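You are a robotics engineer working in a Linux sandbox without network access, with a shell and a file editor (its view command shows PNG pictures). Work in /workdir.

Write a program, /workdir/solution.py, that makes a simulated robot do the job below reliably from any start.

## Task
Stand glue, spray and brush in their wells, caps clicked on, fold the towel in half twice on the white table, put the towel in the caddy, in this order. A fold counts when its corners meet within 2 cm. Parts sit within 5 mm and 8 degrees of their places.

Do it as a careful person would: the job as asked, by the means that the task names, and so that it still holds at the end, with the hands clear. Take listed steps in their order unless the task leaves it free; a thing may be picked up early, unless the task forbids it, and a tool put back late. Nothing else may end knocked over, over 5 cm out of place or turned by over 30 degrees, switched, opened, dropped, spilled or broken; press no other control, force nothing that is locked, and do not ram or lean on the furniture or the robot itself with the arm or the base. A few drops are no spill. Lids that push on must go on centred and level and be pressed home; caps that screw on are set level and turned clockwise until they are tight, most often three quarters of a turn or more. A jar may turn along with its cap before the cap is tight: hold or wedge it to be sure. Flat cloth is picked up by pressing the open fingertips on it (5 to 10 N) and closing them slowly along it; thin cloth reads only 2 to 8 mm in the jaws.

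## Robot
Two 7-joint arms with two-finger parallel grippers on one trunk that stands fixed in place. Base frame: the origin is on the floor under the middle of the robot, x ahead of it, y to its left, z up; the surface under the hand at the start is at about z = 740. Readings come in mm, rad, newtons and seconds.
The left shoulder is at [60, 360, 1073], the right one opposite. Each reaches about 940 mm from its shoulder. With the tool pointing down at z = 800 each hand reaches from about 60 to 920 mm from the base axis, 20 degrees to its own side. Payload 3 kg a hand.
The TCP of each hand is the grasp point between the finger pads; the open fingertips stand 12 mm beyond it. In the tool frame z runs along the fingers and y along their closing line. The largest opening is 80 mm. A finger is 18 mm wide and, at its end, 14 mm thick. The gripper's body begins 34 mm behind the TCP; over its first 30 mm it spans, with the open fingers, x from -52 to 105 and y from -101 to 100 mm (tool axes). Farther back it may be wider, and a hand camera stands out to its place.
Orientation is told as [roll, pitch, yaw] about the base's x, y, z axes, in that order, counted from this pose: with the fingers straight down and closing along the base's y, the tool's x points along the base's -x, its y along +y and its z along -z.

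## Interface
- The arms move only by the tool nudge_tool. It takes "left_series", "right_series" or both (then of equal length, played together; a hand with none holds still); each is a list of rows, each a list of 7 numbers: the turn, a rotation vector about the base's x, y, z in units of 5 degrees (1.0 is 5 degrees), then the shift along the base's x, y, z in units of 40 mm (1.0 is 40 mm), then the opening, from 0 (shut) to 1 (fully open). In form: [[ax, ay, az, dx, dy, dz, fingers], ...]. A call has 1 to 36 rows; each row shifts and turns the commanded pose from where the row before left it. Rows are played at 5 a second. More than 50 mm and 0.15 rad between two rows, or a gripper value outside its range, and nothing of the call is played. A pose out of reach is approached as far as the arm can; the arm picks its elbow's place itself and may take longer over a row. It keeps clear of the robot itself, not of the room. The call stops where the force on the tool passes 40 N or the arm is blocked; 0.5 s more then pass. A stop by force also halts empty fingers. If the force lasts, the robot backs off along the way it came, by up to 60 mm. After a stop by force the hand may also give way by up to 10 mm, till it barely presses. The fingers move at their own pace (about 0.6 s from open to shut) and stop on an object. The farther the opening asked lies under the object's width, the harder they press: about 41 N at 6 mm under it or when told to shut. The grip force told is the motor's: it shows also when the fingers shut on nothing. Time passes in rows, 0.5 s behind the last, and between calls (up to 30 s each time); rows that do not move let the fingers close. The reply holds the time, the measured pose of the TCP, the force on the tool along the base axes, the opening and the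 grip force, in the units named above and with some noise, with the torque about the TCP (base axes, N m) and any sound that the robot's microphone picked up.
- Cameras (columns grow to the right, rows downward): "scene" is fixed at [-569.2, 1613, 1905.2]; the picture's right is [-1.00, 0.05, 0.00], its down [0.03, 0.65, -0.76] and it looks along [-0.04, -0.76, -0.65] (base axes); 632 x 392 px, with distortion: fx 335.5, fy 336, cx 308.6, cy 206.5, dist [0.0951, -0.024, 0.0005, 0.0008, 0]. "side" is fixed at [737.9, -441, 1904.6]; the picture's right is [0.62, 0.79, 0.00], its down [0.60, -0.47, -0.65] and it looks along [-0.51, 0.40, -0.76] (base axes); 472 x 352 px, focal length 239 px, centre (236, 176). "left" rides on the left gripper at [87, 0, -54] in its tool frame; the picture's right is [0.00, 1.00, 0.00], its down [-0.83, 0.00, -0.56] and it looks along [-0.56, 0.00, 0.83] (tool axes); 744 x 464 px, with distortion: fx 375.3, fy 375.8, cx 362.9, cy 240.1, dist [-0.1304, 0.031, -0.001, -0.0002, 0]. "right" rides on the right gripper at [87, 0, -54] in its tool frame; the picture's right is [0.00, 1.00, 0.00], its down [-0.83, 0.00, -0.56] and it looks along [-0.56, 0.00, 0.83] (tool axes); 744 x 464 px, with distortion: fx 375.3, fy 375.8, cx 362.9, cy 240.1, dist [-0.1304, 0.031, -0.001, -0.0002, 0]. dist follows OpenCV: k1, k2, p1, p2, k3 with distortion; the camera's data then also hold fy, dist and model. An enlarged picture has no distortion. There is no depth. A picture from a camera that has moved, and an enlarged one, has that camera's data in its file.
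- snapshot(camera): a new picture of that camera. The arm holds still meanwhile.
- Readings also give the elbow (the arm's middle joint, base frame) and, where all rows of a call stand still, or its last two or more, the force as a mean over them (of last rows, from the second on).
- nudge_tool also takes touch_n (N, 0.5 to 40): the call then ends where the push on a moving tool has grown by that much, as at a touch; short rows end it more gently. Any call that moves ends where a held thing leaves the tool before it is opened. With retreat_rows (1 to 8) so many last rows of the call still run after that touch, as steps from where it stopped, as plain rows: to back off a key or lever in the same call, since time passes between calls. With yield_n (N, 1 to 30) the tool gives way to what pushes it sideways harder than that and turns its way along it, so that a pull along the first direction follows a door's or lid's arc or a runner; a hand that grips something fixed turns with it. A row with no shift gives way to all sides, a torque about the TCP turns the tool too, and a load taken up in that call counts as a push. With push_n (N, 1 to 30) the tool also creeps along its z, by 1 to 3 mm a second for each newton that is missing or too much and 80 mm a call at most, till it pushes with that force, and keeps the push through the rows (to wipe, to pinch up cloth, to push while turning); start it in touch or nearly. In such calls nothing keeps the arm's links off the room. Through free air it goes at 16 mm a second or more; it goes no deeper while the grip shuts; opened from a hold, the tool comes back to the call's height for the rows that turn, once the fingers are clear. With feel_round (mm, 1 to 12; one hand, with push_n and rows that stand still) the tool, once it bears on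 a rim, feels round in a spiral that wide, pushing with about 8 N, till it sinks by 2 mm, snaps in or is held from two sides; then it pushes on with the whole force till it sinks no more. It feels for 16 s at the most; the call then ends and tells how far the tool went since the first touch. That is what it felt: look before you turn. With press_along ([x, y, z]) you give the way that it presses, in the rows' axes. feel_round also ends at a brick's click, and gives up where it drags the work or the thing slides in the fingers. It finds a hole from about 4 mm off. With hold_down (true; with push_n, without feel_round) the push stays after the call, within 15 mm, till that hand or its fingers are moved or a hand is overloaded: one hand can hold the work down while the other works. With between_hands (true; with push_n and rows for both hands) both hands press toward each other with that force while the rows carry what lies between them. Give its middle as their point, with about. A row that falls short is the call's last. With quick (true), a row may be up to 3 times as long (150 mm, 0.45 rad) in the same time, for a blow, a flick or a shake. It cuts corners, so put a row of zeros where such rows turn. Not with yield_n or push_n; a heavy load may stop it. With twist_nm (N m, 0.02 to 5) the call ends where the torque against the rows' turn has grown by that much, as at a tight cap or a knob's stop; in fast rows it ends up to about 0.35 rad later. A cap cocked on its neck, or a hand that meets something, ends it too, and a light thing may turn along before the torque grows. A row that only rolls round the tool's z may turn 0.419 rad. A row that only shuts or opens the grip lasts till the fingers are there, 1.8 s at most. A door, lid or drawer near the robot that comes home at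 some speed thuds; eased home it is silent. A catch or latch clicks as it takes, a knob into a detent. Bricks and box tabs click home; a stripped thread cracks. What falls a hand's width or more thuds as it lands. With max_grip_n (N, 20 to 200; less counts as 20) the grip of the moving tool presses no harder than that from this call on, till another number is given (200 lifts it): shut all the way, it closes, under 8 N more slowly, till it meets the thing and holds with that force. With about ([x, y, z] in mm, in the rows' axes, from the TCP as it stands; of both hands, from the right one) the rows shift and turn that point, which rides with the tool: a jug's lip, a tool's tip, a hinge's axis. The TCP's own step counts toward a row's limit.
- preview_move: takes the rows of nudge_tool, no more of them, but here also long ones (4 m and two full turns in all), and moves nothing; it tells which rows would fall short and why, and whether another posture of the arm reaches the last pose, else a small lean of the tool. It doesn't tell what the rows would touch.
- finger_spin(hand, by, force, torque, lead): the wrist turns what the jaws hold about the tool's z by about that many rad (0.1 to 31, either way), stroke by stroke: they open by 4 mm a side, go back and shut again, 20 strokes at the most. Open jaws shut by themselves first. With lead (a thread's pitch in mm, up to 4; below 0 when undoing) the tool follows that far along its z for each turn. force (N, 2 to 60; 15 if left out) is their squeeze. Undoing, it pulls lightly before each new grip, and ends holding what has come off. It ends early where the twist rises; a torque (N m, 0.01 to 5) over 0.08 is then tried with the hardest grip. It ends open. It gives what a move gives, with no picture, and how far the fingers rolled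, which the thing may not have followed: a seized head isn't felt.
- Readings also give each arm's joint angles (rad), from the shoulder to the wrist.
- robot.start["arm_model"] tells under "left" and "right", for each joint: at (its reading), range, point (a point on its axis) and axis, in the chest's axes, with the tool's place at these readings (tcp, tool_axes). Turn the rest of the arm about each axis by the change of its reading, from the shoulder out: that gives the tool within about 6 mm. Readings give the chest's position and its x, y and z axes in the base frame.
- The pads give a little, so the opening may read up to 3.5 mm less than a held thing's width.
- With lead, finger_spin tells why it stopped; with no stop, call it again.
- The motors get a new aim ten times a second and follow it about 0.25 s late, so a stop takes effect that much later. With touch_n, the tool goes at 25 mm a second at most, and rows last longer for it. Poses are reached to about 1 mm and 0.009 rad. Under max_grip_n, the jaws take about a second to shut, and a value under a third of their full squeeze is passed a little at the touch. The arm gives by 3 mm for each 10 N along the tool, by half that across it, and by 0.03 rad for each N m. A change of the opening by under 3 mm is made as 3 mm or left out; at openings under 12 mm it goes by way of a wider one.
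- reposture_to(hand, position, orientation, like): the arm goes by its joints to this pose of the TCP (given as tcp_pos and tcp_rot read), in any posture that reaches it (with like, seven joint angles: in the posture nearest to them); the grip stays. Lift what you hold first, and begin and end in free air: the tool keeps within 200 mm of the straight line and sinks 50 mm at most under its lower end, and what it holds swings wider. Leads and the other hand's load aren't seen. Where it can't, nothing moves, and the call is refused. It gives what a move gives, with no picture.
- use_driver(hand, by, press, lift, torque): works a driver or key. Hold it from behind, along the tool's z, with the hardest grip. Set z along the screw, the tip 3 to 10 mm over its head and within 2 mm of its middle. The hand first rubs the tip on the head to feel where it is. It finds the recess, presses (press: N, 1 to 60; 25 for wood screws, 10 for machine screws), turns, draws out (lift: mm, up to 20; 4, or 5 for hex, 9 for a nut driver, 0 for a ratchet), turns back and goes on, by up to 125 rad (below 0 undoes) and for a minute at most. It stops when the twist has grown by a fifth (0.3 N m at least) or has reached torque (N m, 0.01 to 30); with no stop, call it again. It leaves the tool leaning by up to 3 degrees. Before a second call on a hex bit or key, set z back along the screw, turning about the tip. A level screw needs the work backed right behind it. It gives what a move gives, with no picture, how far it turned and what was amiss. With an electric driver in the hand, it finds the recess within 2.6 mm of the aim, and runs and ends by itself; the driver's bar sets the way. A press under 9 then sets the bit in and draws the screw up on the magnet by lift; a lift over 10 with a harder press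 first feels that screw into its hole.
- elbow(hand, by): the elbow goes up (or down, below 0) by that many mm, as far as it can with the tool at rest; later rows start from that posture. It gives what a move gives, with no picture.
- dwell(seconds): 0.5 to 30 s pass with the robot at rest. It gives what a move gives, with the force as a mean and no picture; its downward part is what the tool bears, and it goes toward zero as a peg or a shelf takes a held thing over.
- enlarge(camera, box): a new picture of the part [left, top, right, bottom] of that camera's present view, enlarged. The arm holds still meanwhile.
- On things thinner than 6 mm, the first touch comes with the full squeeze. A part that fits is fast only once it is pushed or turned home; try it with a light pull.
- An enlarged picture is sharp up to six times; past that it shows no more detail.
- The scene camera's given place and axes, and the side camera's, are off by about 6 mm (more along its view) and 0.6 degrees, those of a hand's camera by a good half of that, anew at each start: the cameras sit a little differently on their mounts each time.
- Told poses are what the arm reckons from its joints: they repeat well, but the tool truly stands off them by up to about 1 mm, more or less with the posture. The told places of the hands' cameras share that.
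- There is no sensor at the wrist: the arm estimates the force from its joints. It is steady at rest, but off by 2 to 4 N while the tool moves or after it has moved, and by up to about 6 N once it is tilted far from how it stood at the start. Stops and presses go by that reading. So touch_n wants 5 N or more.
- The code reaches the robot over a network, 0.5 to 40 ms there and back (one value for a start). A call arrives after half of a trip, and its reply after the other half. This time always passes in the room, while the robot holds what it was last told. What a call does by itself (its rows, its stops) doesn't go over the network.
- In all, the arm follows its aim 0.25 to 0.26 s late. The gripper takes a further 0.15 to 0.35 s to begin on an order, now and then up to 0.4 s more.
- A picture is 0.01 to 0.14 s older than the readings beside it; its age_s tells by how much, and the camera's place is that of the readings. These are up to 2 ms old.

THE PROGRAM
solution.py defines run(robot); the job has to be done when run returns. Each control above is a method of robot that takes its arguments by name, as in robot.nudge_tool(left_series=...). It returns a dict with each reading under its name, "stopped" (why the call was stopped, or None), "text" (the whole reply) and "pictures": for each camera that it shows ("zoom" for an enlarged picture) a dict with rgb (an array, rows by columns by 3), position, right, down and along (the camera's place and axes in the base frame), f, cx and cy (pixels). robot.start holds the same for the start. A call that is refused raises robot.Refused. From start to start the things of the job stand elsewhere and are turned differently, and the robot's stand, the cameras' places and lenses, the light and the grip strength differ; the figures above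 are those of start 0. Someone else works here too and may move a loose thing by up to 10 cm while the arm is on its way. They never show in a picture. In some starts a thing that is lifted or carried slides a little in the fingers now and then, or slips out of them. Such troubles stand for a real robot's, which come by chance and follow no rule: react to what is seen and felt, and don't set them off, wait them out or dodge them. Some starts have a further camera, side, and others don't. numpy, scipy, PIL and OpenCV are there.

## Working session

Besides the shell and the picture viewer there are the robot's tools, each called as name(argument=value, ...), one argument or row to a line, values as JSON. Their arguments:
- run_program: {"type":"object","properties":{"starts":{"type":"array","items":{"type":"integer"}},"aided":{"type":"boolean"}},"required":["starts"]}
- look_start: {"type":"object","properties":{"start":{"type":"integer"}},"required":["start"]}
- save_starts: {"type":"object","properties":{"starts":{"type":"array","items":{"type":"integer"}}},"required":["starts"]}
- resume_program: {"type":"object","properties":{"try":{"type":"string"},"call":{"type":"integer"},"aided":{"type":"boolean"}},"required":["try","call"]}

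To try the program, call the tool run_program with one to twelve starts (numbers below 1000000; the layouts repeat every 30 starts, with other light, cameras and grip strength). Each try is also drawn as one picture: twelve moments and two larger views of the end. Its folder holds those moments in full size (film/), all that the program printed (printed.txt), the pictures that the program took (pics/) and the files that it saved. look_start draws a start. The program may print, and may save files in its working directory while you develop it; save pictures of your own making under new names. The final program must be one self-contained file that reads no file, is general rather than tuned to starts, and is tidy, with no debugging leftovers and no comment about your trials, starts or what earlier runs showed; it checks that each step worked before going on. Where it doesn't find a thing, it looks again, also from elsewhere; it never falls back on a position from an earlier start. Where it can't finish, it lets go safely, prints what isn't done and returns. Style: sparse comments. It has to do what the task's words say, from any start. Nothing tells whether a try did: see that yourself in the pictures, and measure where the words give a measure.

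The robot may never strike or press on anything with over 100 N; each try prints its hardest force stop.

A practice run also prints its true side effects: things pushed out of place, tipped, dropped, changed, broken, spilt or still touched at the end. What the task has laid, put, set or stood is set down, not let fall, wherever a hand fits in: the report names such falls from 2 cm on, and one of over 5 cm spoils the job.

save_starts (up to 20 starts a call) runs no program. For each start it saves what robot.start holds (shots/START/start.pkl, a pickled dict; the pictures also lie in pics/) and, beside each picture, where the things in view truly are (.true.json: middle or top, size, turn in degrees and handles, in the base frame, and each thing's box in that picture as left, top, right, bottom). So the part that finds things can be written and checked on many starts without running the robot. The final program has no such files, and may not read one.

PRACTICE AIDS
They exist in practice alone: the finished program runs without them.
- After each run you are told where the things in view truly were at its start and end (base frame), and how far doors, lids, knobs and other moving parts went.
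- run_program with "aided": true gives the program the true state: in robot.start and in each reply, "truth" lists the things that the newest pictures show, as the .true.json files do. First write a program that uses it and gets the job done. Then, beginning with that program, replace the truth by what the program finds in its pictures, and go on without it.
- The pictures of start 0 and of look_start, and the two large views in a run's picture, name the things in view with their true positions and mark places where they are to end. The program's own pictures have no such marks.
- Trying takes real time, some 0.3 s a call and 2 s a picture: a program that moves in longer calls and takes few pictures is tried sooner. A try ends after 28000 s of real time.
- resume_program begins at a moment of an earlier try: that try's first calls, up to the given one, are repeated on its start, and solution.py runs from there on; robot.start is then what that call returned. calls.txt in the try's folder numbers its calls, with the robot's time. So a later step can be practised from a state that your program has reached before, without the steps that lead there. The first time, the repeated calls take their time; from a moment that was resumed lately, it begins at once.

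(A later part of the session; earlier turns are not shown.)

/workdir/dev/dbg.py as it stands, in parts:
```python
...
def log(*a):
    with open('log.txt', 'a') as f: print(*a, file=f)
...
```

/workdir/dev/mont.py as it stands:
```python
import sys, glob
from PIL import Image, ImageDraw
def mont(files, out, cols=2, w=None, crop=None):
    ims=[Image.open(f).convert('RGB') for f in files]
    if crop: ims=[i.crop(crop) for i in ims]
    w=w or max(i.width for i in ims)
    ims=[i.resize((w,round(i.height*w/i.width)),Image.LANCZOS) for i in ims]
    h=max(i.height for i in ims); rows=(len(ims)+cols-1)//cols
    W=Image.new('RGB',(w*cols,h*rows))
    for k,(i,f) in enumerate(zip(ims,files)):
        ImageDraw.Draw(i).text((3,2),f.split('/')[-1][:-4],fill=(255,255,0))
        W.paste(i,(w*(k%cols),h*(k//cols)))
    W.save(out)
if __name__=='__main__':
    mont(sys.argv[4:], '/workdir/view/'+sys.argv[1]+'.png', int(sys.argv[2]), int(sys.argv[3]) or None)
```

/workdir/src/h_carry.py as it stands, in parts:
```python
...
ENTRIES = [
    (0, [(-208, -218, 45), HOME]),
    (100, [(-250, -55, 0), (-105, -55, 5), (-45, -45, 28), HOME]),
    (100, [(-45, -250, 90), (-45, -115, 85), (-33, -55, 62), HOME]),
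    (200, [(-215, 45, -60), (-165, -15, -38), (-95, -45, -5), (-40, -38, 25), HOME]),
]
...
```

run_program(
  starts=[30,31,32,33,34,35,36,37,38,39,40,41],
  aided=true,
)

```text
start 30: the program ran to its end; ended at 486 s after 365 calls; force stops 0; side effects: none; picture: runs/107_start30/film.png
truly, at the start (base frame, mm): glue stick middle [535.0, 191.0, 786.0], turned 7.0 degrees; bed spray middle [413.0, 177.0, 792.0], turned 7.0 degrees; nozzle brush middle [487.0, 67.0, 752.0], turned 97.0 degrees; glue cap middle [421.0, 117.0, 757.0], turned 7.0 degrees; spray cap middle [542.0, 132.0, 760.0], turned 7.0 degrees; towel middle [480.0, -156.0, 765.0], its own corners [[434.0, -187.0, 760.0], [498.0, -250.0, 758.0], [407.0, -207.0, 741.0], [508.0, -67.0, 741.0]], 18% lying open; white table top [646.0, -183.0, 740.0], turned -90.0 degrees; caddy top [480.0, 129.0, 744.0], turned 7.0 degrees; caddy middle [476.0, 159.0, 756.0], turned 7.0 degrees
truly, at the end (base frame, mm): glue stick middle [393.0, 263.0, 786.0], turned 7.0 degrees; bed spray middle [462.0, 272.0, 792.0], turned 24.0 degrees; nozzle brush middle [532.0, 279.0, 795.0], turned -172.0 degrees; glue cap middle [393.0, 263.0, 822.0], turned 7.0 degrees; spray cap middle [462.0, 272.0, 830.0], turned 6.0 degrees; towel middle [475.0, 122.0, 748.0], its own corners [[543.0, 43.0, 746.0], [563.0, 61.0, 745.0], [566.0, 59.0, 750.0], [529.0, 39.0, 745.0]], 28% lying open; white table top [646.0, -183.0, 740.0], turned -90.0 degrees; caddy top [480.0, 129.0, 744.0], turned 7.0 degrees; folded teal t-shirt middle [461.0, -641.0, 771.0], turned -89.0 degrees; folded teal t-shirt middle [469.0, -637.0, 750.0], turned -91.0 degrees; fan carrier middle [636.0, 639.0, 764.0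], turned 0.0 degrees
Not done: putting the towel in the caddy (its folds have shifted).

start 31: the program ran to its end; ended at 473 s after 352 calls; force stops 0; side effects: none; picture: runs/107_start31/film.png
truly, at the start (base frame, mm): glue stick middle [380.0, 237.0, 786.0], turned 127.0 degrees; bed spray middle [453.0, 139.0, 792.0], turned 127.0 degrees; nozzle brush middle [512.0, 257.0, 752.0], turned -143.0 degrees; glue cap middle [501.0, 175.0, 757.0], turned 127.0 degrees; spray cap middle [428.0, 273.0, 760.0], turned 127.0 degrees; towel middle [453.0, -236.0, 766.0], its own corners [[401.0, -241.0, 749.0], [463.0, -329.0, 748.0], [393.0, -293.0, 767.0], [478.0, -121.0, 741.0]], 20% lying open; white table top [646.0, -233.0, 740.0], turned -90.0 degrees; caddy top [461.0, 220.0, 744.0], turned 127.0 degrees; caddy middle [437.0, 202.0, 756.0], turned 127.0 degrees; fan carrier middle [636.0, 589.0, 764.0], turned 0.0 degrees
truly, at the end (base frame, mm): glue stick middle [388.0, 79.0, 786.0], turned 127.0 degrees; bed spray middle [345.0, 135.0, 792.0], turned 126.0 degrees; nozzle brush middle [305.0, 190.0, 795.0], turned -53.0 degrees; glue cap middle [388.0, 79.0, 822.0], turned 127.0 degrees; spray cap middle [345.0, 135.0, 830.0], turned 126.0 degrees; towel middle [456.0, 225.0, 748.0], its own corners [[547.0, 205.0, 745.0], [562.0, 199.0, 751.0], [560.0, 203.0, 751.0], [560.0, 204.0, 749.0]], 27% lying open; white table top [646.0, -233.0, 740.0], turned -90.0 degrees; caddy top [461.0, 220.0, 744.0], turned 127.0 degrees; folded teal t-shirt middle [461.0, -691.0, 771.0], turned -89.0 degrees; folded teal t-shirt middle [470.0, -687.0, 750.0], turned -91.0 degrees; fan carrier middle [636.0, 589.0, 764.0], turned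 0.0 degrees

start 32: the program ran to its end; ended at 189 s after 168 calls; force stops 0; side effects: none; picture: runs/107_start32/film.png
truly, at the start (base frame, mm): glue stick middle [455.0, 82.0, 786.0], turned -133.0 degrees; bed spray middle [538.0, 171.0, 792.0], turned -133.0 degrees; nozzle brush middle [412.0, 208.0, 752.0], turned -43.0 degrees; glue cap middle [495.0, 212.0, 757.0], turned -133.0 degrees; spray cap middle [411.0, 123.0, 760.0], turned -133.0 degrees; towel middle [454.0, -276.0, 763.0], its own corners [[396.0, -277.0, 752.0], [459.0, -368.0, 749.0], [410.0, -301.0, 795.0], [470.0, -143.0, 741.0]], 25% lying open; white table top [646.0, -333.0, 740.0], turned -90.0 degrees; caddy top [457.0, 165.0, 744.0], turned -133.0 degrees; caddy middle [479.0, 144.0, 756.0], turned -133.0 degrees; fan carrier middle [636.0, 489.0, 764.0], turned 0.0 degrees
truly, at the end (base frame, mm): glue stick middle [454.0, 83.0, 786.0], turned -133.0 degrees; bed spray middle [538.0, 171.0, 792.0], turned -133.0 degrees; nozzle brush middle [412.0, 208.0, 752.0], turned -43.0 degrees; glue cap middle [495.0, 212.0, 757.0], turned -133.0 degrees; spray cap middle [411.0, 123.0, 760.0], turned -133.0 degrees; towel middle [454.0, -276.0, 763.0], its own corners [[396.0, -277.0, 752.0], [459.0, -368.0, 749.0], [410.0, -301.0, 795.0], [470.0, -143.0, 741.0]], 25% lying open; white table top [646.0, -333.0, 740.0], turned -90.0 degrees; caddy top [457.0, 165.0, 744.0], turned -133.0 degrees; folded teal t-shirt middle [461.0, -791.0, 771.0], turned -89.0 degrees; folded teal t-shirt middle [470.0, -787.0, 750.0], turned -91.0 degrees; fan carrier middle [636.0, 489.0, 764.0], turned 0.0 degrees
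Not done: standing glue, spray and brush in their wells, caps on; folding the towel twice; putting the towel in the caddy (the caddy could not be measured).

start 33: the program ran to its end; ended at 505 s after 377 calls; force stops 0; side effects: none; picture: runs/107_start33/film.png
truly, at the start (base frame, mm): glue stick middle [478.0, 104.0, 786.0], turned 7.0 degrees; bed spray middle [357.0, 88.0, 792.0], turned 7.0 degrees; nozzle brush middle [432.0, -21.0, 752.0], turned 98.0 degrees; glue cap middle [365.0, 28.0, 757.0], turned 8.0 degrees; spray cap middle [486.0, 44.0, 760.0], turned 8.0 degrees; towel middle [466.0, -154.0, 767.0], its own corners [[417.0, -163.0, 741.0], [473.0, -250.0, 748.0], [400.0, -206.0, 777.0], [476.0, -37.0, 745.0]], 20% lying open; white table top [646.0, -233.0, 740.0], turned -90.0 degrees; caddy top [424.0, 41.0, 744.0], turned 7.0 degrees; caddy middle [420.0, 71.0, 756.0], turned 7.0 degrees; fan carrier middle [636.0, 589.0, 764.0], turned 0.0 degrees
truly, at the end (base frame, mm): glue stick middle [335.0, 175.0, 786.0], turned 7.0 degrees; bed spray middle [405.0, 184.0, 792.0], turned 7.0 degrees; nozzle brush middle [475.0, 193.0, 795.0], turned -173.0 degrees; glue cap middle [335.0, 175.0, 822.0], turned 8.0 degrees; spray cap middle [405.0, 184.0, 830.0], turned 7.0 degrees; towel middle [413.0, 42.0, 750.0], its own corners [[491.0, -31.0, 746.0], [486.0, -24.0, 745.0], [473.0, -32.0, 745.0], [512.0, -19.0, 745.0]], 26% lying open; white table top [646.0, -233.0, 740.0], turned -90.0 degrees; caddy top [424.0, 42.0, 744.0], turned 7.0 degrees; folded teal t-shirt middle [461.0, -691.0, 771.0], turned -89.0 degrees; folded teal t-shirt middle [469.0, -687.0, 750.0], turned -91.0 degrees; fan carrier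 middle [636.0, 589.0, 764.0], turned 0.0 degrees
Not done: putting the towel in the caddy (its folds have shifted).

start 34: the program ran to its end; ended at 675 s after 434 calls; force stops 0; side effects: none; picture: runs/107_start34/film.png
truly, at the start (base frame, mm): glue stick middle [444.0, 26.0, 786.0], turned -97.0 degrees; bed spray middle [459.0, 147.0, 792.0], turned -97.0 degrees; nozzle brush middle [335.0, 102.0, 752.0], turned -7.0 degrees; spray cap middle [384.0, 33.0, 760.0], turned -97.0 degrees; towel middle [459.0, -289.0, 765.0], its own corners [[409.0, -304.0, 744.0], [484.0, -377.0, 757.0], [405.0, -321.0, 810.0], [448.0, -155.0, 741.0]], 23% lying open; white table top [646.0, -333.0, 740.0], turned -90.0 degrees; caddy top [397.0, 94.0, 744.0], turned -97.0 degrees; fan carrier middle [636.0, 489.0, 764.0], turned 0.0 degrees; caddy middle [427.0, 90.0, 756.0], turned -97.0 degrees; winder leaflet middle [935.0, -443.0, 873.0], turned -90.0 degrees; box leaflet middle [935.0, 7.0, 873.0], turned -90.0 degrees
truly, at the end (base frame, mm): glue stick middle [547.0, 146.0, 786.0], turned -82.0 degrees; bed spray middle [539.0, 77.0, 792.0], turned -97.0 degrees; nozzle brush middle [531.0, 8.0, 795.0], turned -122.0 degrees; glue cap middle [547.0, 146.0, 822.0], turned -97.0 degrees; spray cap middle [539.0, 77.0, 830.0], turned -98.0 degrees; towel middle [395.0, 107.0, 750.0], its own corners [[307.0, 60.0, 749.0], [307.0, 61.0, 745.0], [315.0, 32.0, 748.0], [311.0, 46.0, 745.0]], 27% lying open; white table top [646.0, -333.0, 740.0], turned -90.0 degrees; caddy top [398.0, 95.0, 744.0], turned -97.0 degrees; folded teal t-shirt middle [461.0, -791.0, 771.0], turned -89.0 degrees; folded teal t-shirt middle [470.0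, -787.0, 750.0], turned -91.0 degrees; fan carrier middle [636.0, 489.0, 764.0], turned 0.0 degrees

start 35: the program ran to its end; ended at 314 s after 236 calls; force stops 0; side effects: none; picture: runs/107_start35/film.png
truly, at the start (base frame, mm): glue stick middle [456.0, 385.0, 786.0], turned 141.0 degrees; bed spray middle [551.0, 309.0, 792.0], turned 141.0 degrees; nozzle brush middle [579.0, 438.0, 752.0], turned -129.0 degrees; glue cap middle [589.0, 356.0, 757.0], turned 141.0 degrees; spray cap middle [493.0, 432.0, 760.0], turned 141.0 degrees; towel middle [531.0, -126.0, 766.0], its own corners [[486.0, -145.0, 741.0], [560.0, -223.0, 745.0], [467.0, -180.0, 744.0], [519.0, -8.0, 741.0]], 19% lying open; white table top [696.0, -183.0, 740.0], turned -90.0 degrees; caddy top [539.0, 389.0, 744.0], turned 141.0 degrees; caddy middle [520.0, 366.0, 756.0], turned 141.0 degrees; fan carrier middle [686.0, 639.0, 764.0], turned 0.0 degrees
truly, at the end (base frame, mm): glue stick middle [506.0, 234.0, 786.0], turned 171.0 degrees; bed spray middle [450.0, 277.0, 792.0], turned 141.0 degrees; nozzle brush middle [341.0, 108.0, 748.0], turned -60.0 degrees; glue cap middle [589.0, 356.0, 757.0], turned 141.0 degrees; spray cap middle [494.0, 432.0, 760.0], turned 141.0 degrees; towel middle [531.0, -126.0, 766.0], its own corners [[486.0, -145.0, 741.0], [560.0, -223.0, 745.0], [467.0, -180.0, 744.0], [519.0, -8.0, 741.0]], 19% lying open; white table top [696.0, -183.0, 740.0], turned -90.0 degrees; caddy top [539.0, 389.0, 744.0], turned 141.0 degrees; folded teal t-shirt middle [511.0, -641.0, 771.0], turned -89.0 degrees; folded teal t-shirt middle [519.0, -637.0, 750.0], turned -91.0 degrees; caddy middle [521.0, 366.0, 756.0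], turned 141.0 degrees; fan carrier middle [686.0, 639.0, 764.0], turned 0.0 degrees
Not done: standing glue, spray and brush in their wells, caps on; folding the towel twice; putting the towel in the caddy (the caddy could not be measured).

start 36: the program ran to its end; ended at 602 s after 418 calls; force stops 0; side effects: none; picture: runs/107_start36/film.png
truly, at the start (base frame, mm): glue stick middle [499.0, 169.0, 786.0], turned 84.0 degrees; bed spray middle [487.0, 48.0, 792.0], turned 84.0 degrees; nozzle brush middle [610.0, 95.0, 752.0], turned 174.0 degrees; glue cap middle [547.0, 42.0, 757.0], turned 84.0 degrees; spray cap middle [559.0, 163.0, 760.0], turned 84.0 degrees; towel middle [477.0, -239.0, 763.0], its own corners [[431.0, -234.0, 741.0], [445.0, -327.0, 760.0], [438.0, -351.0, 768.0], [549.0, -146.0, 741.0]], 23% lying open; white table top [696.0, -283.0, 740.0], turned -90.0 degrees; caddy top [548.0, 102.0, 744.0], turned 84.0 degrees; caddy middle [518.0, 105.0, 756.0], turned 84.0 degrees; fan carrier middle [686.0, 539.0, 764.0], turned 0.0 degrees
truly, at the end (base frame, mm): glue stick middle [399.0, 47.0, 786.0], turned 84.0 degrees; bed spray middle [406.0, 117.0, 792.0], turned 84.0 degrees; nozzle brush middle [413.0, 186.0, 795.0], turned -50.0 degrees; glue cap middle [399.0, 47.0, 822.0], turned 85.0 degrees; spray cap middle [406.0, 117.0, 830.0], turned 84.0 degrees; towel middle [541.0, 105.0, 749.0], its own corners [[602.0, 15.0, 745.0], [582.0, 6.0, 748.0], [599.0, 21.0, 751.0], [606.0, 24.0, 747.0]], 27% lying open; white table top [696.0, -283.0, 740.0], turned -90.0 degrees; caddy top [548.0, 102.0, 744.0], turned 84.0 degrees; folded teal t-shirt middle [511.0, -741.0, 771.0], turned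 -89.0 degrees; folded teal t-shirt middle [520.0, -737.0, 750.0], turned -91.0 degrees; fan carrier middle [686.0, 539.0, 764.0], turned 0.0 degrees
Not done: putting the towel in the caddy (its folds have shifted).

start 37: the program ran to its end; ended at 1062 s after 710 calls; force stops 0; side effects: none; picture: runs/107_start37/film.png
truly, at the start (base frame, mm): glue stick middle [396.0, 247.0, 786.0], turned 165.0 degrees; bed spray middle [513.0, 215.0, 792.0], turned 165.0 degrees; nozzle brush middle [487.0, 345.0, 752.0], turned -105.0 degrees; glue cap middle [529.0, 273.0, 757.0], turned 165.0 degrees; spray cap middle [411.0, 305.0, 760.0], turned 165.0 degrees; towel middle [466.0, -181.0, 764.0], its own corners [[390.0, -194.0, 743.0], [476.0, -263.0, 741.0], [424.0, -212.0, 795.0], [479.0, -82.0, 741.0]], 23% lying open; white table top [646.0, -183.0, 740.0], turned -90.0 degrees; caddy top [470.0, 284.0, 744.0], turned 165.0 degrees; caddy middle [462.0, 255.0, 756.0], turned 165.0 degrees; fan carrier middle [636.0, 639.0, 764.0], turned 0.0 degrees
truly, at the end (base frame, mm): glue stick middle [501.0, 128.0, 786.0], turned 154.0 degrees; bed spray middle [432.0, 147.0, 792.0], turned 165.0 degrees; nozzle brush middle [365.0, 165.0, 795.0], turned 165.0 degrees; glue cap middle [501.0, 128.0, 822.0], turned -35.0 degrees; spray cap middle [432.0, 147.0, 830.0], turned 149.0 degrees; towel middle [547.0, -209.0, 742.0], its own corners [[416.0, -30.0, 741.0], [388.0, -330.0, 767.0], [681.0, -388.0, 741.0], [710.0, -85.0, 759.0]], 98% lying open; white table top [646.0, -183.0, 740.0], turned -90.0 degrees; caddy top [470.0, 284.0, 744.0], turned 165.0 degrees; folded teal t-shirt middle [461.0, -641.0, 771.0], turned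 -89.0 degrees; folded teal t-shirt middle [469.0, -637.0, 750.0], turned -91.0 degrees; fan carrier middle [636.0, 639.0, 764.0], turned 0.0 degrees
Not done: folding the towel twice; putting the towel in the caddy (the towel could not be spread out).

start 38: the program ran to its end; ended at 834 s after 566 calls; force stops 0; side effects: none; picture: runs/107_start38/film.png
truly, at the start (base frame, mm): glue stick middle [691.0, 80.0, 786.0], turned 1.0 degrees; bed spray middle [569.0, 79.0, 792.0], turned 1.0 degrees; nozzle brush middle [629.0, -39.0, 752.0], turned 91.0 degrees; glue cap middle [569.0, 19.0, 757.0], turned 1.0 degrees; spray cap middle [691.0, 20.0, 760.0], turned 1.0 degrees; towel middle [586.0, -267.0, 765.0], its own corners [[542.0, -280.0, 743.0], [613.0, -358.0, 742.0], [523.0, -287.0, 752.0], [606.0, -137.0, 741.0]], 20% lying open; white table top [746.0, -283.0, 740.0], turned -90.0 degrees; caddy top [629.0, 24.0, 744.0], turned 1.0 degrees; caddy middle [629.0, 54.0, 756.0], turned 1.0 degrees; fan carrier middle [736.0, 539.0, 764.0], turned 0.0 degrees
truly, at the end (base frame, mm): glue stick middle [558.0, 166.0, 786.0], turned -2.0 degrees; bed spray middle [628.0, 167.0, 792.0], turned 0.0 degrees; nozzle brush middle [696.0, 166.0, 795.0], turned -180.0 degrees; glue cap middle [558.0, 166.0, 822.0], turned 1.0 degrees; spray cap middle [628.0, 167.0, 830.0], turned 0.0 degrees; towel middle [532.0, -162.0, 745.0], its own corners [[461.0, -85.0, 741.0], [454.0, -88.0, 743.0], [454.0, -84.0, 745.0], [485.0, -95.0, 754.0]], 27% lying open; white table top [746.0, -283.0, 740.0], turned -90.0 degrees; caddy top [629.0, 24.0, 744.0], turned 1.0 degrees; folded teal t-shirt middle [561.0, -741.0, 771.0], turned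 -89.0 degrees; folded teal t-shirt middle [570.0, -737.0, 750.0], turned -91.0 degrees
Not done: putting the towel in the caddy (the towel could not be brought into the tray).

start 39: the program ran to its end; ended at 422 s after 299 calls; force stops 0; side effects: none; picture: runs/107_start39/film.png
truly, at the start (base frame, mm): glue stick middle [428.0, 334.0, 786.0], turned 85.0 degrees; bed spray middle [416.0, 213.0, 792.0], turned 85.0 degrees; nozzle brush middle [540.0, 261.0, 752.0], turned 175.0 degrees; glue cap middle [476.0, 207.0, 757.0], turned 85.0 degrees; spray cap middle [488.0, 328.0, 760.0], turned 85.0 degrees; towel middle [431.0, -160.0, 764.0], its own corners [[383.0, -165.0, 742.0], [428.0, -270.0, 750.0], [426.0, -155.0, 794.0], [471.0, -30.0, 741.0]], 25% lying open; white table top [646.0, -183.0, 740.0], turned -90.0 degrees; caddy top [477.0, 267.0, 744.0], turned 85.0 degrees; caddy middle [447.0, 270.0, 756.0], turned 85.0 degrees
truly, at the end (base frame, mm): glue stick middle [327.0, 212.0, 786.0], turned 84.0 degrees; bed spray middle [334.0, 282.0, 792.0], turned 84.0 degrees; nozzle brush middle [341.0, 350.0, 795.0], turned -20.0 degrees; glue cap middle [327.0, 212.0, 822.0], turned 83.0 degrees; spray cap middle [334.0, 282.0, 830.0], turned 84.0 degrees; towel middle [490.0, -16.0, 744.0], its own corners [[423.0, 62.0, 741.0], [422.0, 50.0, 748.0], [407.0, 54.0, 745.0], [410.0, 53.0, 741.0]], 26% lying open; white table top [646.0, -183.0, 740.0], turned -90.0 degrees; caddy top [477.0, 267.0, 744.0], turned 84.0 degrees; folded teal t-shirt middle [461.0, -641.0, 771.0], turned -89.0 degrees; folded teal t-shirt middle [469.0, -637.0, 750.0], turned -91.0 degrees; caddy middle [447.0, 270.0, 756.0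], turned 84.0 degrees; fan carrier middle [636.0, 639.0, 764.0], turned 0.0 degrees
Not done: folding the towel twice; putting the towel in the caddy (the right hand was stopped on its way: out of reach).

start 40: the program ran to its end; ended at 409 s after 333 calls; force stops 0; side effects: none; picture: runs/107_start40/film.png
truly, at the start (base frame, mm): glue stick middle [442.0, 255.0, 786.0], turned 174.0 degrees; bed spray middle [563.0, 241.0, 792.0], turned 174.0 degrees; nozzle brush middle [517.0, 365.0, 752.0], turned -96.0 degrees; glue cap middle [570.0, 301.0, 757.0], turned 174.0 degrees; spray cap middle [448.0, 315.0, 760.0], turned 174.0 degrees; towel middle [415.0, -184.0, 766.0], its own corners [[367.0, -192.0, 743.0], [421.0, -284.0, 741.0], [340.0, -222.0, 761.0], [466.0, -83.0, 741.0]], 18% lying open; white table top [646.0, -183.0, 740.0], turned -90.0 degrees; caddy top [509.0, 303.0, 744.0], turned 174.0 degrees; caddy middle [506.0, 273.0, 756.0], turned 174.0 degrees; fan carrier middle [636.0, 639.0, 764.0], turned 0.0 degrees
truly, at the end (base frame, mm): glue stick middle [563.0, 153.0, 786.0], turned 174.0 degrees; bed spray middle [494.0, 161.0, 792.0], turned 173.0 degrees; nozzle brush middle [425.0, 170.0, 795.0], turned 175.0 degrees; glue cap middle [563.0, 153.0, 822.0], turned 174.0 degrees; spray cap middle [494.0, 161.0, 830.0], turned 173.0 degrees; towel middle [512.0, 298.0, 748.0], its own corners [[601.0, 353.0, 745.0], [599.0, 365.0, 745.0], [598.0, 367.0, 746.0], [605.0, 334.0, 746.0]], 27% lying open; white table top [646.0, -183.0, 740.0], turned -90.0 degrees; caddy top [509.0, 303.0, 744.0], turned 174.0 degrees; folded teal t-shirt middle [461.0, -641.0, 771.0], turned -89.0 degrees;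 folded teal t-shirt middle [469.0, -637.0, 750.0], turned -91.0 degrees; fan carrier middle [636.0, 639.0, 764.0], turned 0.0 degrees

start 41: the program ran to its end; ended at 763 s after 487 calls; force stops 0; side effects: none; picture: runs/107_start41/film.png
truly, at the start (base frame, mm): glue stick middle [541.0, 218.0, 786.0], turned -14.0 degrees; bed spray middle [423.0, 247.0, 792.0], turned -14.0 degrees; nozzle brush middle [452.0, 118.0, 752.0], turned 76.0 degrees; glue cap middle [408.0, 188.0, 757.0], turned -14.0 degrees; spray cap middle [527.0, 160.0, 760.0], turned -14.0 degrees; towel middle [515.0, -121.0, 764.0], its own corners [[472.0, -137.0, 741.0], [511.0, -221.0, 761.0], [498.0, -126.0, 786.0], [546.0, -33.0, 741.0]], 22% lying open; white table top [696.0, -133.0, 740.0], turned -90.0 degrees; caddy top [468.0, 179.0, 744.0], turned -14.0 degrees; caddy middle [475.0, 208.0, 756.0], turned -14.0 degrees; fan carrier middle [686.0, 689.0, 764.0], turned 0.0 degrees
truly, at the end (base frame, mm): glue stick middle [432.0, 335.0, 786.0], turned -16.0 degrees; bed spray middle [499.0, 319.0, 792.0], turned -13.0 degrees; nozzle brush middle [568.0, 304.0, 795.0], turned -167.0 degrees; glue cap middle [432.0, 335.0, 822.0], turned -13.0 degrees; spray cap middle [499.0, 319.0, 830.0], turned -13.0 degrees; towel middle [486.0, -112.0, 744.0], its own corners [[409.0, -35.0, 743.0], [429.0, -34.0, 741.0], [407.0, -42.0, 744.0], [408.0, -44.0, 743.0]], 26% lying open; white table top [696.0, -133.0, 740.0], turned -90.0 degrees; caddy top [468.0, 180.0, 744.0], turned -13.0 degrees; folded teal t-shirt middle [511.0, -591.0, 771.0], turned -89.0 degrees; folded teal t-shirt middle [520.0, -587.0, 750.0], turned -91.0 degrees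; caddy middle [474.0, 210.0, 756.0], turned -13.0 degrees
Not done: putting the towel in the caddy (the right hand was stopped on its way: stopped in row 10 (right hand): the arm was blocked; the commanded pose is now the measured one).
```

```bash
cd /workdir; ls runs | tail -12
```

```text
107_start30
107_start31
107_start32
107_start33
107_start34
107_start35
107_start36
107_start37
107_start38
107_start39
107_start40
107_start41
```

```bash
cd /workdir; cat > dev/tl.sh <<'EOF'
#!/bin/bash
cd /workdir; for d in runs/${1}_start${2:-*}; do echo "== $d"; grep -E "^(STOWED|FLAT|FOLDED|STRIP|REL (PACK|look|nipped|dragged)|TAKE|IN TRAY|FAILED|CRASH|NOTE|TROUBLE|SLIDE|STAGED|LAID [^N]|  lane|ACT smooth|ENTRIES)" $d/log.txt | cut -c1-${W:-150}; done
EOF
bash dev/tl.sh 107 3[0-6]
```

```text
== runs/107_start30
TROUBLE the left hand was stopped on its way: stopped in row 6 (left hand): the held thing left the tool; the commanded pose is now the measured one
STOWED at call 199 197.2
FLAT at call 260 327.8
  lane -180 [[-90.0, 0.0, -25.0], [90.0, 0.0, 45.0]] beyond 35
STRIP top-bottom [[3, -5, 4], [-2, -2, 5]]
FOLDED 1 at call 279 True True [159. 319.] 0.503 [6. 5. 3. 2.]
TAKE up [[6, 14, 6], [5, 15, 1], [8, 22, 7], [8, 22, 4]] [3.8, 4.2] [-2, -1]
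  lane -93 [[-82.0, -17.0, -26.0], [76.0, -13.0, 47.0]] beyond 35
REL PACKET spread 11 / 13 [[1, 4, 2], [-1, -3, 4], [-1, 2, 8], [9, -2, 1]] [29.7, 30.1]
FOLDED 2 at call 304 True True [162. 162.] 0.257 [4. 7. 4. 3.]
REL look spread 11 / 13 [[1, 4, 2], [-1, -3, 4], [-1, 2, 8], [9, -2, 1]] [80.1, 80.1]
ENTRIES [(260, [208.0, -218.0], 1, 0), (493, [-208.0, -218.0], -1, 0)]
SLIDE right 23 23 [180.   0.   0.] [7. 0. 0.]
REL look spread 9 / 12 [[0, -3, 3], [0, 4, 4], [0, -1, 8], [-8, 1, 1]] [80.1, 80.1]
STAGED at call 329
REL nipped spread 10 / 11 [[0, -3, 3], [0, 4, 5], [0, -1, 9], [-8, 1, 1]] [4.5, 80.1]
REL dragged spread 13 / 14 [[2, -4, 8], [4, 4, 10], [-2, 4, 14], [-6, -4, 5]] [4.5, 80.1]
REL look spread 13 / 13 [[0, -1, 7], [2, 6, 8], [0, 1, 14], [-8, -2, 5]] [79.8, 80.1]
SLIDE left 2 2 [-60.   0.   0.] [-53.   0.   0.]
REL look spread 42 / 42 [[-10, -8, 6], [10, 10, 5], [13, 8, 10], [-24, -12, 5]] [79.8, 80.1]
IN TRAY [171. 174.] 0.272 [18. 17. 17.  4.] 477.9
FAILED its folds have shifted
== runs/107_start31
STOWED at call 176 179.6
FLAT at call 237 305.5
  lane -161 [[-90.0, 0.0, -25.0], [90.0, 0.0, 45.0]] beyond 35
STRIP top-bottom [[0, -4, 6], [1, -1, 1]]
FOLDED 1 at call 256 True True [160. 318.] 0.503 [7. 3. 4. 6.]
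TAKE up [[7, 17, 3], [7, 17, 1], [7, 18, 6], [7, 18, 1]] [4.2, 4.2] [-1, 0]
  lane -133 [[-82.0, -17.0, -26.0], [76.0, -13.0, 47.0]] beyond 35
REL PACKET spread 7 / 11 [[6, 0, 1], [0, 1, 11], [0, 0, 9], [-2, 0, 8]] [30.4, 30.4]
FOLDED 2 at call 280 True True [160. 162.] 0.257 [5. 3. 5. 4.]
REL look spread 7 / 11 [[6, 0, 1], [0, 1, 11], [0, 0, 9], [-2, 0, 8]] [79.8, 80.2]
ENTRIES [(338, [-250.0, -55.0], -1, 0), (359, [-215.0, 45.0], -1, 0), (1126, [-208.0, -218.0], -1, 0), (2853, [208.0, -218.0], 1, 0)]
SLIDE left 23 23 [-150.    0.    0.] [19.  0.  0.]
REL look spread 8 / 10 [[-6, 0, 1], [0, 0, 9], [0, 0, 8], [2, -1, 6]] [79.8, 80.2]
STAGED at call 318
REL nipped spread 8 / 11 [[-7, 0, 1], [0, 0, 9], [0, 0, 8], [1, -1, 6]] [3.4, 80.2]
REL dragged spread 9 / 12 [[-2, -7, 5], [0, 1, 14], [0, 2, 12], [3, -1, 12]] [3.4, 80.2]
REL look spread 9 / 12 [[-2, -7, 5], [0, 1, 13], [0, 2, 12], [4, -1, 12]] [79.8, 80.2]
SLIDE left 3 3 [-30.   0.   0.] [-28.   0.   0.]
REL look spread 16 / 17 [[-13, 2, 5], [2, -4, 11], [0, 0, 11], [0, 0, 9]] [79.8, 80.2]
IN TRAY [162. 165.] 0.257 [10.  6.  3.  8.] 465.8
== runs/107_start32
NOTE no well
TROUBLE the well is no longer where it was seen
NOTE no well
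TROUBLE the well is no longer where it was seen
FAILED the caddy could not be measured
== runs/107_start33
STOWED at call 187 184.0
FLAT at call 244 304.1
  lane -261 [[-90.0, 0.0, -25.0], [90.0, 0.0, 45.0]] beyond 35
STRIP top-bottom [[0, 3, 5], [0, -2, 2]]
FOLDED 1 at call 263 True True [158. 319.] 0.502 [3. 6. 3. 3.]
TAKE up [[4, 21, 3], [5, 20, 1], [6, 19, 5], [6, 18, 1]] [3.7, 4.8] [2, 1]
  lane -242 [[-82.0, -17.0, -26.0], [76.0, -13.0, 47.0]] beyond 35
REL PACKET spread 14 / 14 [[3, 6, 3], [-2, -6, 6], [2, 0, 1], [-4, 0, 9]] [29.6, 29.6]
FOLDED 2 at call 288 True True [162. 164.] 0.261 [7. 8. 4. 6.]
REL look spread 14 / 14 [[3, 6, 3], [-2, -6, 6], [2, 0, 1], [-4, 0, 9]] [79.9, 79.9]
ENTRIES [(192, [208.0, -218.0], 1, 0), (988, [-208.0, -218.0], -1, 0)]
SLIDE right 23 23 [120.   0.   0.] [-54.   0.   0.]
REL look spread 14 / 14 [[-2, -8, 4], [2, 6, 6], [-2, 0, 1], [4, 0, 9]] [79.9, 79.9]
STAGED at call 325
REL nipped spread 14 / 14 [[-2, -8, 3], [2, 6, 6], [-2, 0, 1], [4, 0, 9]] [4.4, 79.9]
REL dragged spread 11 / 12 [[-4, -2, 11], [2, 6, 12], [-2, -2, 5], [4, 2, 14]] [4.4, 79.9]
REL look spread 12 / 12 [[-3, -4, 11], [3, 6, 11], [-3, -2, 5], [5, 2, 13]] [79.6, 79.9]
SLIDE right 3 3 [60.  0.  0.] [65.  0.  0.]
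REL look spread 34 / 34 [[2, -4, 7], [-2, 4, 6], [-14, -4, 5], [18, 6, 7]] [79.6, 79.9]
SLIDE right 2 2 [60.  0.  0.] [63.  0.  0.]
REL look spread 41 / 41 [[2, -4, 6], [-2, 4, 5], [-16, -4, 5], [24, 8, 5]] [79.6, 79.9]
IN TRAY [159. 174.] 0.258 [23.  5. 13. 12.] 496.5
FAILED its folds have shifted
== runs/107_start34
NOTE felt 0.2
STOWED at call 183 208.8
FLAT at call 310 474.8
  lane -280 [[-90.0, 0.0, -25.0], [90.0, 0.0, 45.0]] beyond 35
STRIP top-bottom [[12, -15, 22], [-1, -2, 4]]
FOLDED 1 at call 329 True True [158. 320.] 0.502 [7. 4. 5. 2.]
TAKE up [[9, 15, 3], [10, 13, 1], [5, 22, 23], [5, 22, 1]] [2.6, 4.2] [0, -1]
TAKE up [[7, 16, 4], [10, 13, 1], [5, 21, 23], [4, 21, 1]] [2.3, 4.2] [-1, 0]
TAKE up [[5, 17, 3], [7, 18, 1], [1, 24, 23], [-1, 27, 1]] [4.2, 4.2] [0, 0]
  lane -223 [[-82.0, -17.0, -26.0], [76.0, -13.0, 47.0]] beyond 35
REL PACKET spread 6 / 10 [[2, 2, 6], [2, -2, 1], [-3, 2, 9], [-2, -4, 8]] [30.2, 29.9]
FOLDED 2 at call 369 True True [160. 162.] 0.255 [4. 3. 5. 3.]
REL look spread 6 / 10 [[2, 2, 6], [2, -2, 1], [-3, 2, 9], [-2, -4, 8]] [79.8, 80.1]
ENTRIES [(486, [215.0, 45.0], 1, 0), (679, [250.0, -55.0], 1, 0), (1814, [208.0, -218.0], 1, 0), (2340, [-215.0, 45.0], -1, 0)]
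SLIDE left 23 23 [-30.   0.   0.] [-204.    0.    0.]
REL look spread 6 / 12 [[-2, -2, 8], [-2, 2, 1], [3, -2, 11], [2, 2, 9]] [79.8, 80.1]
STAGED at call 397
REL nipped spread 6 / 12 [[-2, -2, 8], [-2, 1, 1], [2, -1, 12], [2, 3, 10]] [4.7, 80.1]
REL dragged spread 10 / 17 [[-2, 2, 14], [-3, 2, 5], [6, -2, 19], [2, -3, 16]] [4.4, 80.1]
REL look spread 6 / 14 [[-2, 2, 12], [-2, 2, 5], [4, -2, 18], [2, -3, 13]] [80.1, 80.1]
SLIDE right 2 2 [60.  0.  0.] [65.  0.  0.]
REL look spread 30 / 30 [[-2, 7, 9], [-2, 8, 5], [6, -21, 8], [2, -7, 5]] [80.1, 80.1]
IN TRAY [164. 165.] 0.26 [17. 14.  6.  5.] 667.0
== runs/107_start35
NOTE felt -0.8
NOTE slid [ -8. -14.   0.] 9
NOTE felt 28.8
NOTE felt 28.8
NOTE felt 28.3
FAILED the caddy could not be measured
== runs/107_start36
STOWED at call 176 176.8
NOTE lost
ACT smooth
ACT smooth
FLAT at call 322 463.7
  lane -190 [[-90.0, 0.0, -25.0], [90.0, 0.0, 45.0]] beyond 35
STRIP top-bottom [[1, -9, 9], [3, -8, 2]]
FOLDED 1 at call 341 True True [160. 323.] 0.502 [9. 9. 2. 6.]
TAKE up [[6, 22, 3], [6, 20, 1], [1, 27, 12], [4, 22, 4]] [4.0, 4.0] [0, -1]
  lane -193 [[-82.0, -17.0, -26.0], [76.0, -13.0, 47.0]] beyond 35
REL PACKET spread 29 / 29 [[-1, -1, 1], [21, 9, 3], [1, 1, 6], [-2, -8, 3]] [29.5, 29.9]
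FOLDED 2 at call 367 True True [162. 165.] 0.258 [8. 9. 5. 6.]
REL look spread 29 / 29 [[-1, -1, 1], [21, 9, 3], [1, 1, 6], [-2, -8, 3]] [79.9, 79.6]
ENTRIES [(191, [-250.0, -55.0], -1, 0), (379, [-208.0, -218.0], -1, 12), (2546, [250.0, -55.0], 1, 0), (2915, [215.0, 45.0], 1, 0)]
SLIDE right 23 23 [0. 0. 0.] [129.   0.   0.]
REL look spread 29 / 29 [[1, -3, 1], [-20, 8, 3], [-1, -1, 6], [8, 1, 3]] [79.9, 79.6]
STAGED at call 393
REL nipped spread 29 / 29 [[2, -4, 1], [-20, 7, 3], [-2, 0, 8], [8, 0, 3]] [4.0, 79.6]
REL dragged spread 30 / 30 [[2, -4, 5], [-19, -12, 8], [-2, 4, 12], [5, 6, 7]] [4.0, 79.6]
REL look spread 30 / 30 [[2, -3, 5], [-18, -12, 8], [-2, 3, 11], [6, 6, 7]] [79.6, 79.6]
IN TRAY [167. 176.] 0.264 [15. 15. 11. 16.] 594.3
FAILED its folds have shifted
```

```bash
cd /workdir; bash dev/tl.sh 107 3[7-9];  bash dev/tl.sh 107 4?
```

```text
== runs/107_start37
TROUBLE the left hand was stopped on its way: stopped in row 8 (left hand): the held thing left the tool; the commanded pose is now the measured one
NOTE draw out glue cap
NOTE draw out glue cap
NOTE draw out glue cap
NOTE draw out glue cap
NOTE draw out glue cap
NOTE slid [-4. -4. -2.] 13
NOTE felt 18.7
NOTE felt 19.1
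NOTE felt 18.9
NOTE slid [-5. -4. -3.] 12
NOTE felt 19.5
NOTE slid [ 2.  2. -5.] 4
NOTE felt -4.1
STOWED at call 436 520.2
FAILED the towel could not be spread out
== runs/107_start38
NOTE felt 27.5
NOTE slid [ 1. 15.  4.] 10
NOTE felt 3.3
NOTE felt 0.6
NOTE slid [-0.  0. -7.] 2
STOWED at call 271 281.9
NOTE lost
FLAT at call 476 704.3
  lane -268 [[-90.0, 0.0, -25.0], [90.0, 0.0, 45.0]] beyond 35
STRIP top-bottom [[1, 4, 4], [17, 11, 14]]
FOLDED 1 at call 495 True True [160. 319.] 0.5 [5. 2. 5. 5.]
TAKE up [[-2, 37, 9], [5, 19, 1], [6, 22, 4], [5, 22, 1]] [3.4, 3.8] [-2, 2]
  lane -183 [[-82.0, -17.0, -26.0], [76.0, -13.0, 47.0]] beyond 35
REL PACKET spread 33 / 34 [[4, 2, 1], [-4, -2, 3], [-4, 2, 5], [28, -8, 14]] [30.4, 29.8]
FOLDED 2 at call 521 True True [160. 166.] 0.26 [6. 8. 6. 3.]
REL look spread 33 / 34 [[4, 2, 1], [-4, -2, 3], [-4, 2, 5], [28, -8, 14]] [80.0, 80.0]
ENTRIES []
FAILED the towel could not be brought into the tray
== runs/107_start39
NOTE felt 11.6
NOTE felt -0.2
NOTE felt -0.4
STOWED at call 187 206.2
ACT smooth
FLAT at call 253 339.7
  lane -70 [[-90.0, 0.0, -25.0], [90.0, 0.0, 45.0]] beyond 35
STRIP top-bottom [[1, 0, 9], [8, 12, 6]]
FOLDED 1 at call 272 True True [159. 317.] 0.498 [4. 5. 2. 3.]
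TAKE up [[9, 18, 7], [9, 18, 1], [-1, 27, 11], [0, 25, 2]] [3.8, 4.2] [-2, 1]
  lane -33 [[-82.0, -17.0, -26.0], [76.0, -13.0, 47.0]] beyond 35
REL PACKET spread 18 / 18 [[7, 8, 1], [6, -4, 8], [-9, 0, 5], [-6, 0, 1]] [29.8, 30.1]
FAILED the right hand was stopped on its way: out of reach
== runs/107_start40
STOWED at call 177 176.2
FLAT at call 219 253.9
  lane -130 [[-90.0, 0.0, -25.0], [90.0, 0.0, 45.0]] beyond 35
STRIP top-bottom [[1, -9, 3], [2, 1, 2]]
FOLDED 1 at call 238 True True [159. 319.] 0.502 [5. 4. 4. 5.]
TAKE up [[0, 23, 3], [1, 22, 1], [2, 19, 3], [3, 20, 1]] [3.0, 3.5] [-1, 0]
TAKE up [[-4, 27, 2], [-2, 25, 1], [2, 17, 3], [2, 19, 1]] [3.8, 3.5] [0, 0]
  lane -63 [[-82.0, -17.0, -26.0], [76.0, -13.0, 47.0]] beyond 35
REL PACKET spread 14 / 14 [[0, -1, 2], [-2, -3, 3], [0, 1, 6], [10, 2, 1]] [29.7, 29.7]
FOLDED 2 at call 271 True True [159. 159.] 0.249 [4. 3. 4. 8.]
REL look spread 14 / 14 [[0, -1, 2], [-2, -3, 3], [0, 1, 6], [10, 2, 1]] [79.7, 79.9]
ENTRIES [(772, [-215.0, 45.0], -1, 0), (1380, [215.0, 45.0], 1, 0), (1475, [-250.0, -55.0], -1, 0), (1795, [250.0, -55.0], 1, 0)]
SLIDE left 24 24 [-150.    0.    0.] [8. 0. 0.]
REL look spread 14 / 14 [[0, 0, 2], [3, 0, 3], [0, -2, 6], [-11, 2, 1]] [79.7, 79.9]
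STAGED at call 298
REL nipped spread 14 / 14 [[0, 0, 2], [4, 0, 3], [0, -2, 6], [-10, 0, 1]] [4.6, 79.9]
REL dragged spread 15 / 15 [[2, 0, 6], [-2, 4, 7], [-4, 0, 10], [4, -10, 6]] [4.6, 79.9]
REL look spread 14 / 14 [[-1, -1, 6], [0, 4, 8], [0, 1, 10], [1, -10, 5]] [79.7, 79.9]
SLIDE left 3 3 [-30.   0.   0.] [-19.   0.   0.]
REL look spread 34 / 34 [[1, -6, 5], [-1, 6, 5], [-2, 8, 6], [5, -25, 6]] [79.7, 79.9]
IN TRAY [165. 169.] 0.255 [16. 13. 12.  7.] 401.7
== runs/107_start41
TROUBLE the left hand was stopped on its way: stopped in row 8 (left hand): the held thing left the tool; the commanded pose is now the measured one
NOTE felt 28.7
NOTE felt 28.5
NOTE slid [-4. 13.  2.] 7
NOTE felt 29.6
NOTE slid [-3. 13.  3.] 7
NOTE felt 4.5
STOWED at call 275 344.0
ACT smooth
FLAT at call 437 679.2
  lane -129 [[-90.0, 0.0, -25.0], [90.0, 0.0, 45.0]] beyond 35
STRIP top-bottom [[10, -8, 21], [2, -6, 1]]
FOLDED 1 at call 456 True True [160. 320.] 0.503 [7. 9. 6. 3.]
TAKE up [[8, 18, 2], [8, 16, 1], [-2, 41, 21], [6, 24, 1]] [3.8, 3.8] [-1, -1]
  lane -133 [[-82.0, -17.0, -26.0], [76.0, -13.0, 47.0]] beyond 35
REL PACKET spread 23 / 24 [[0, 4, 3], [20, 4, 1], [-2, -4, 4], [0, -6, 3]] [29.4, 29.4]
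FOLDED 2 at call 482 True True [165. 165.] 0.26 [6. 5. 8. 6.]
FAILED the right hand was stopped on its way: stopped in row 10 (right hand): the arm was blocked; the commanded pose is now the measured one
```

```bash
cd /workdir; for s in 30 31 33 34 36 40; do grep -E "^STATE" runs/107_start$s/log.txt | tail -3 | sed "s/^/$s /"; done; f=""; for s in 30 31 33 34 36 40; do n=$(ls runs/107_start$s/top_*.jpg | tail -$([ $s = 33 ] && echo 3 || echo 2) | head -2); f="$f $n"; done; python3 dev/mont.py a 4 400 $f
```

```text
30 STATE [ 718.  -65. -218.] local [ 212. -220.] 135
30 STATE [460. 120. 135.] local [-23.  -6.] 128
30 STATE [475. 122. 139.] local [-7. -6.] 132
31 STATE [655.  52. 126.] local [-252.  -56.] 0
31 STATE [437. 232. 170.] local [23. 12.] 43
31 STATE [451. 228. 166.] local [11.  3.] 40
33 STATE [398.  43. 137.] local [-27.   6.] 130
33 STATE [413.  44. 139.] local [-12.   4.] 132
33 STATE [419.  44. 139.] local [-6.  4.] 132
34 STATE [ 412. -126. -217.] local [216.  43.] -120
34 STATE [398. 117. 392.] local [-24.  -2.] 130
34 STATE [396. 101. 394.] local [-7. -2.] 131
36 STATE [ 491. -176.  -44.] local [-282.   31.] -129
36 STATE [ 580. -150.   84.] local [-247.  -55.] 0
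36 STATE [540. 107. 122.] local [ 4. 10.] 37
40 STATE [722. 234. 113.] local [-216.   44.] -60
40 STATE [507. 292. 208.] local [ 4. 11.] 34
40 STATE [512. 298. 214.] local [-0.  4.] 40
```

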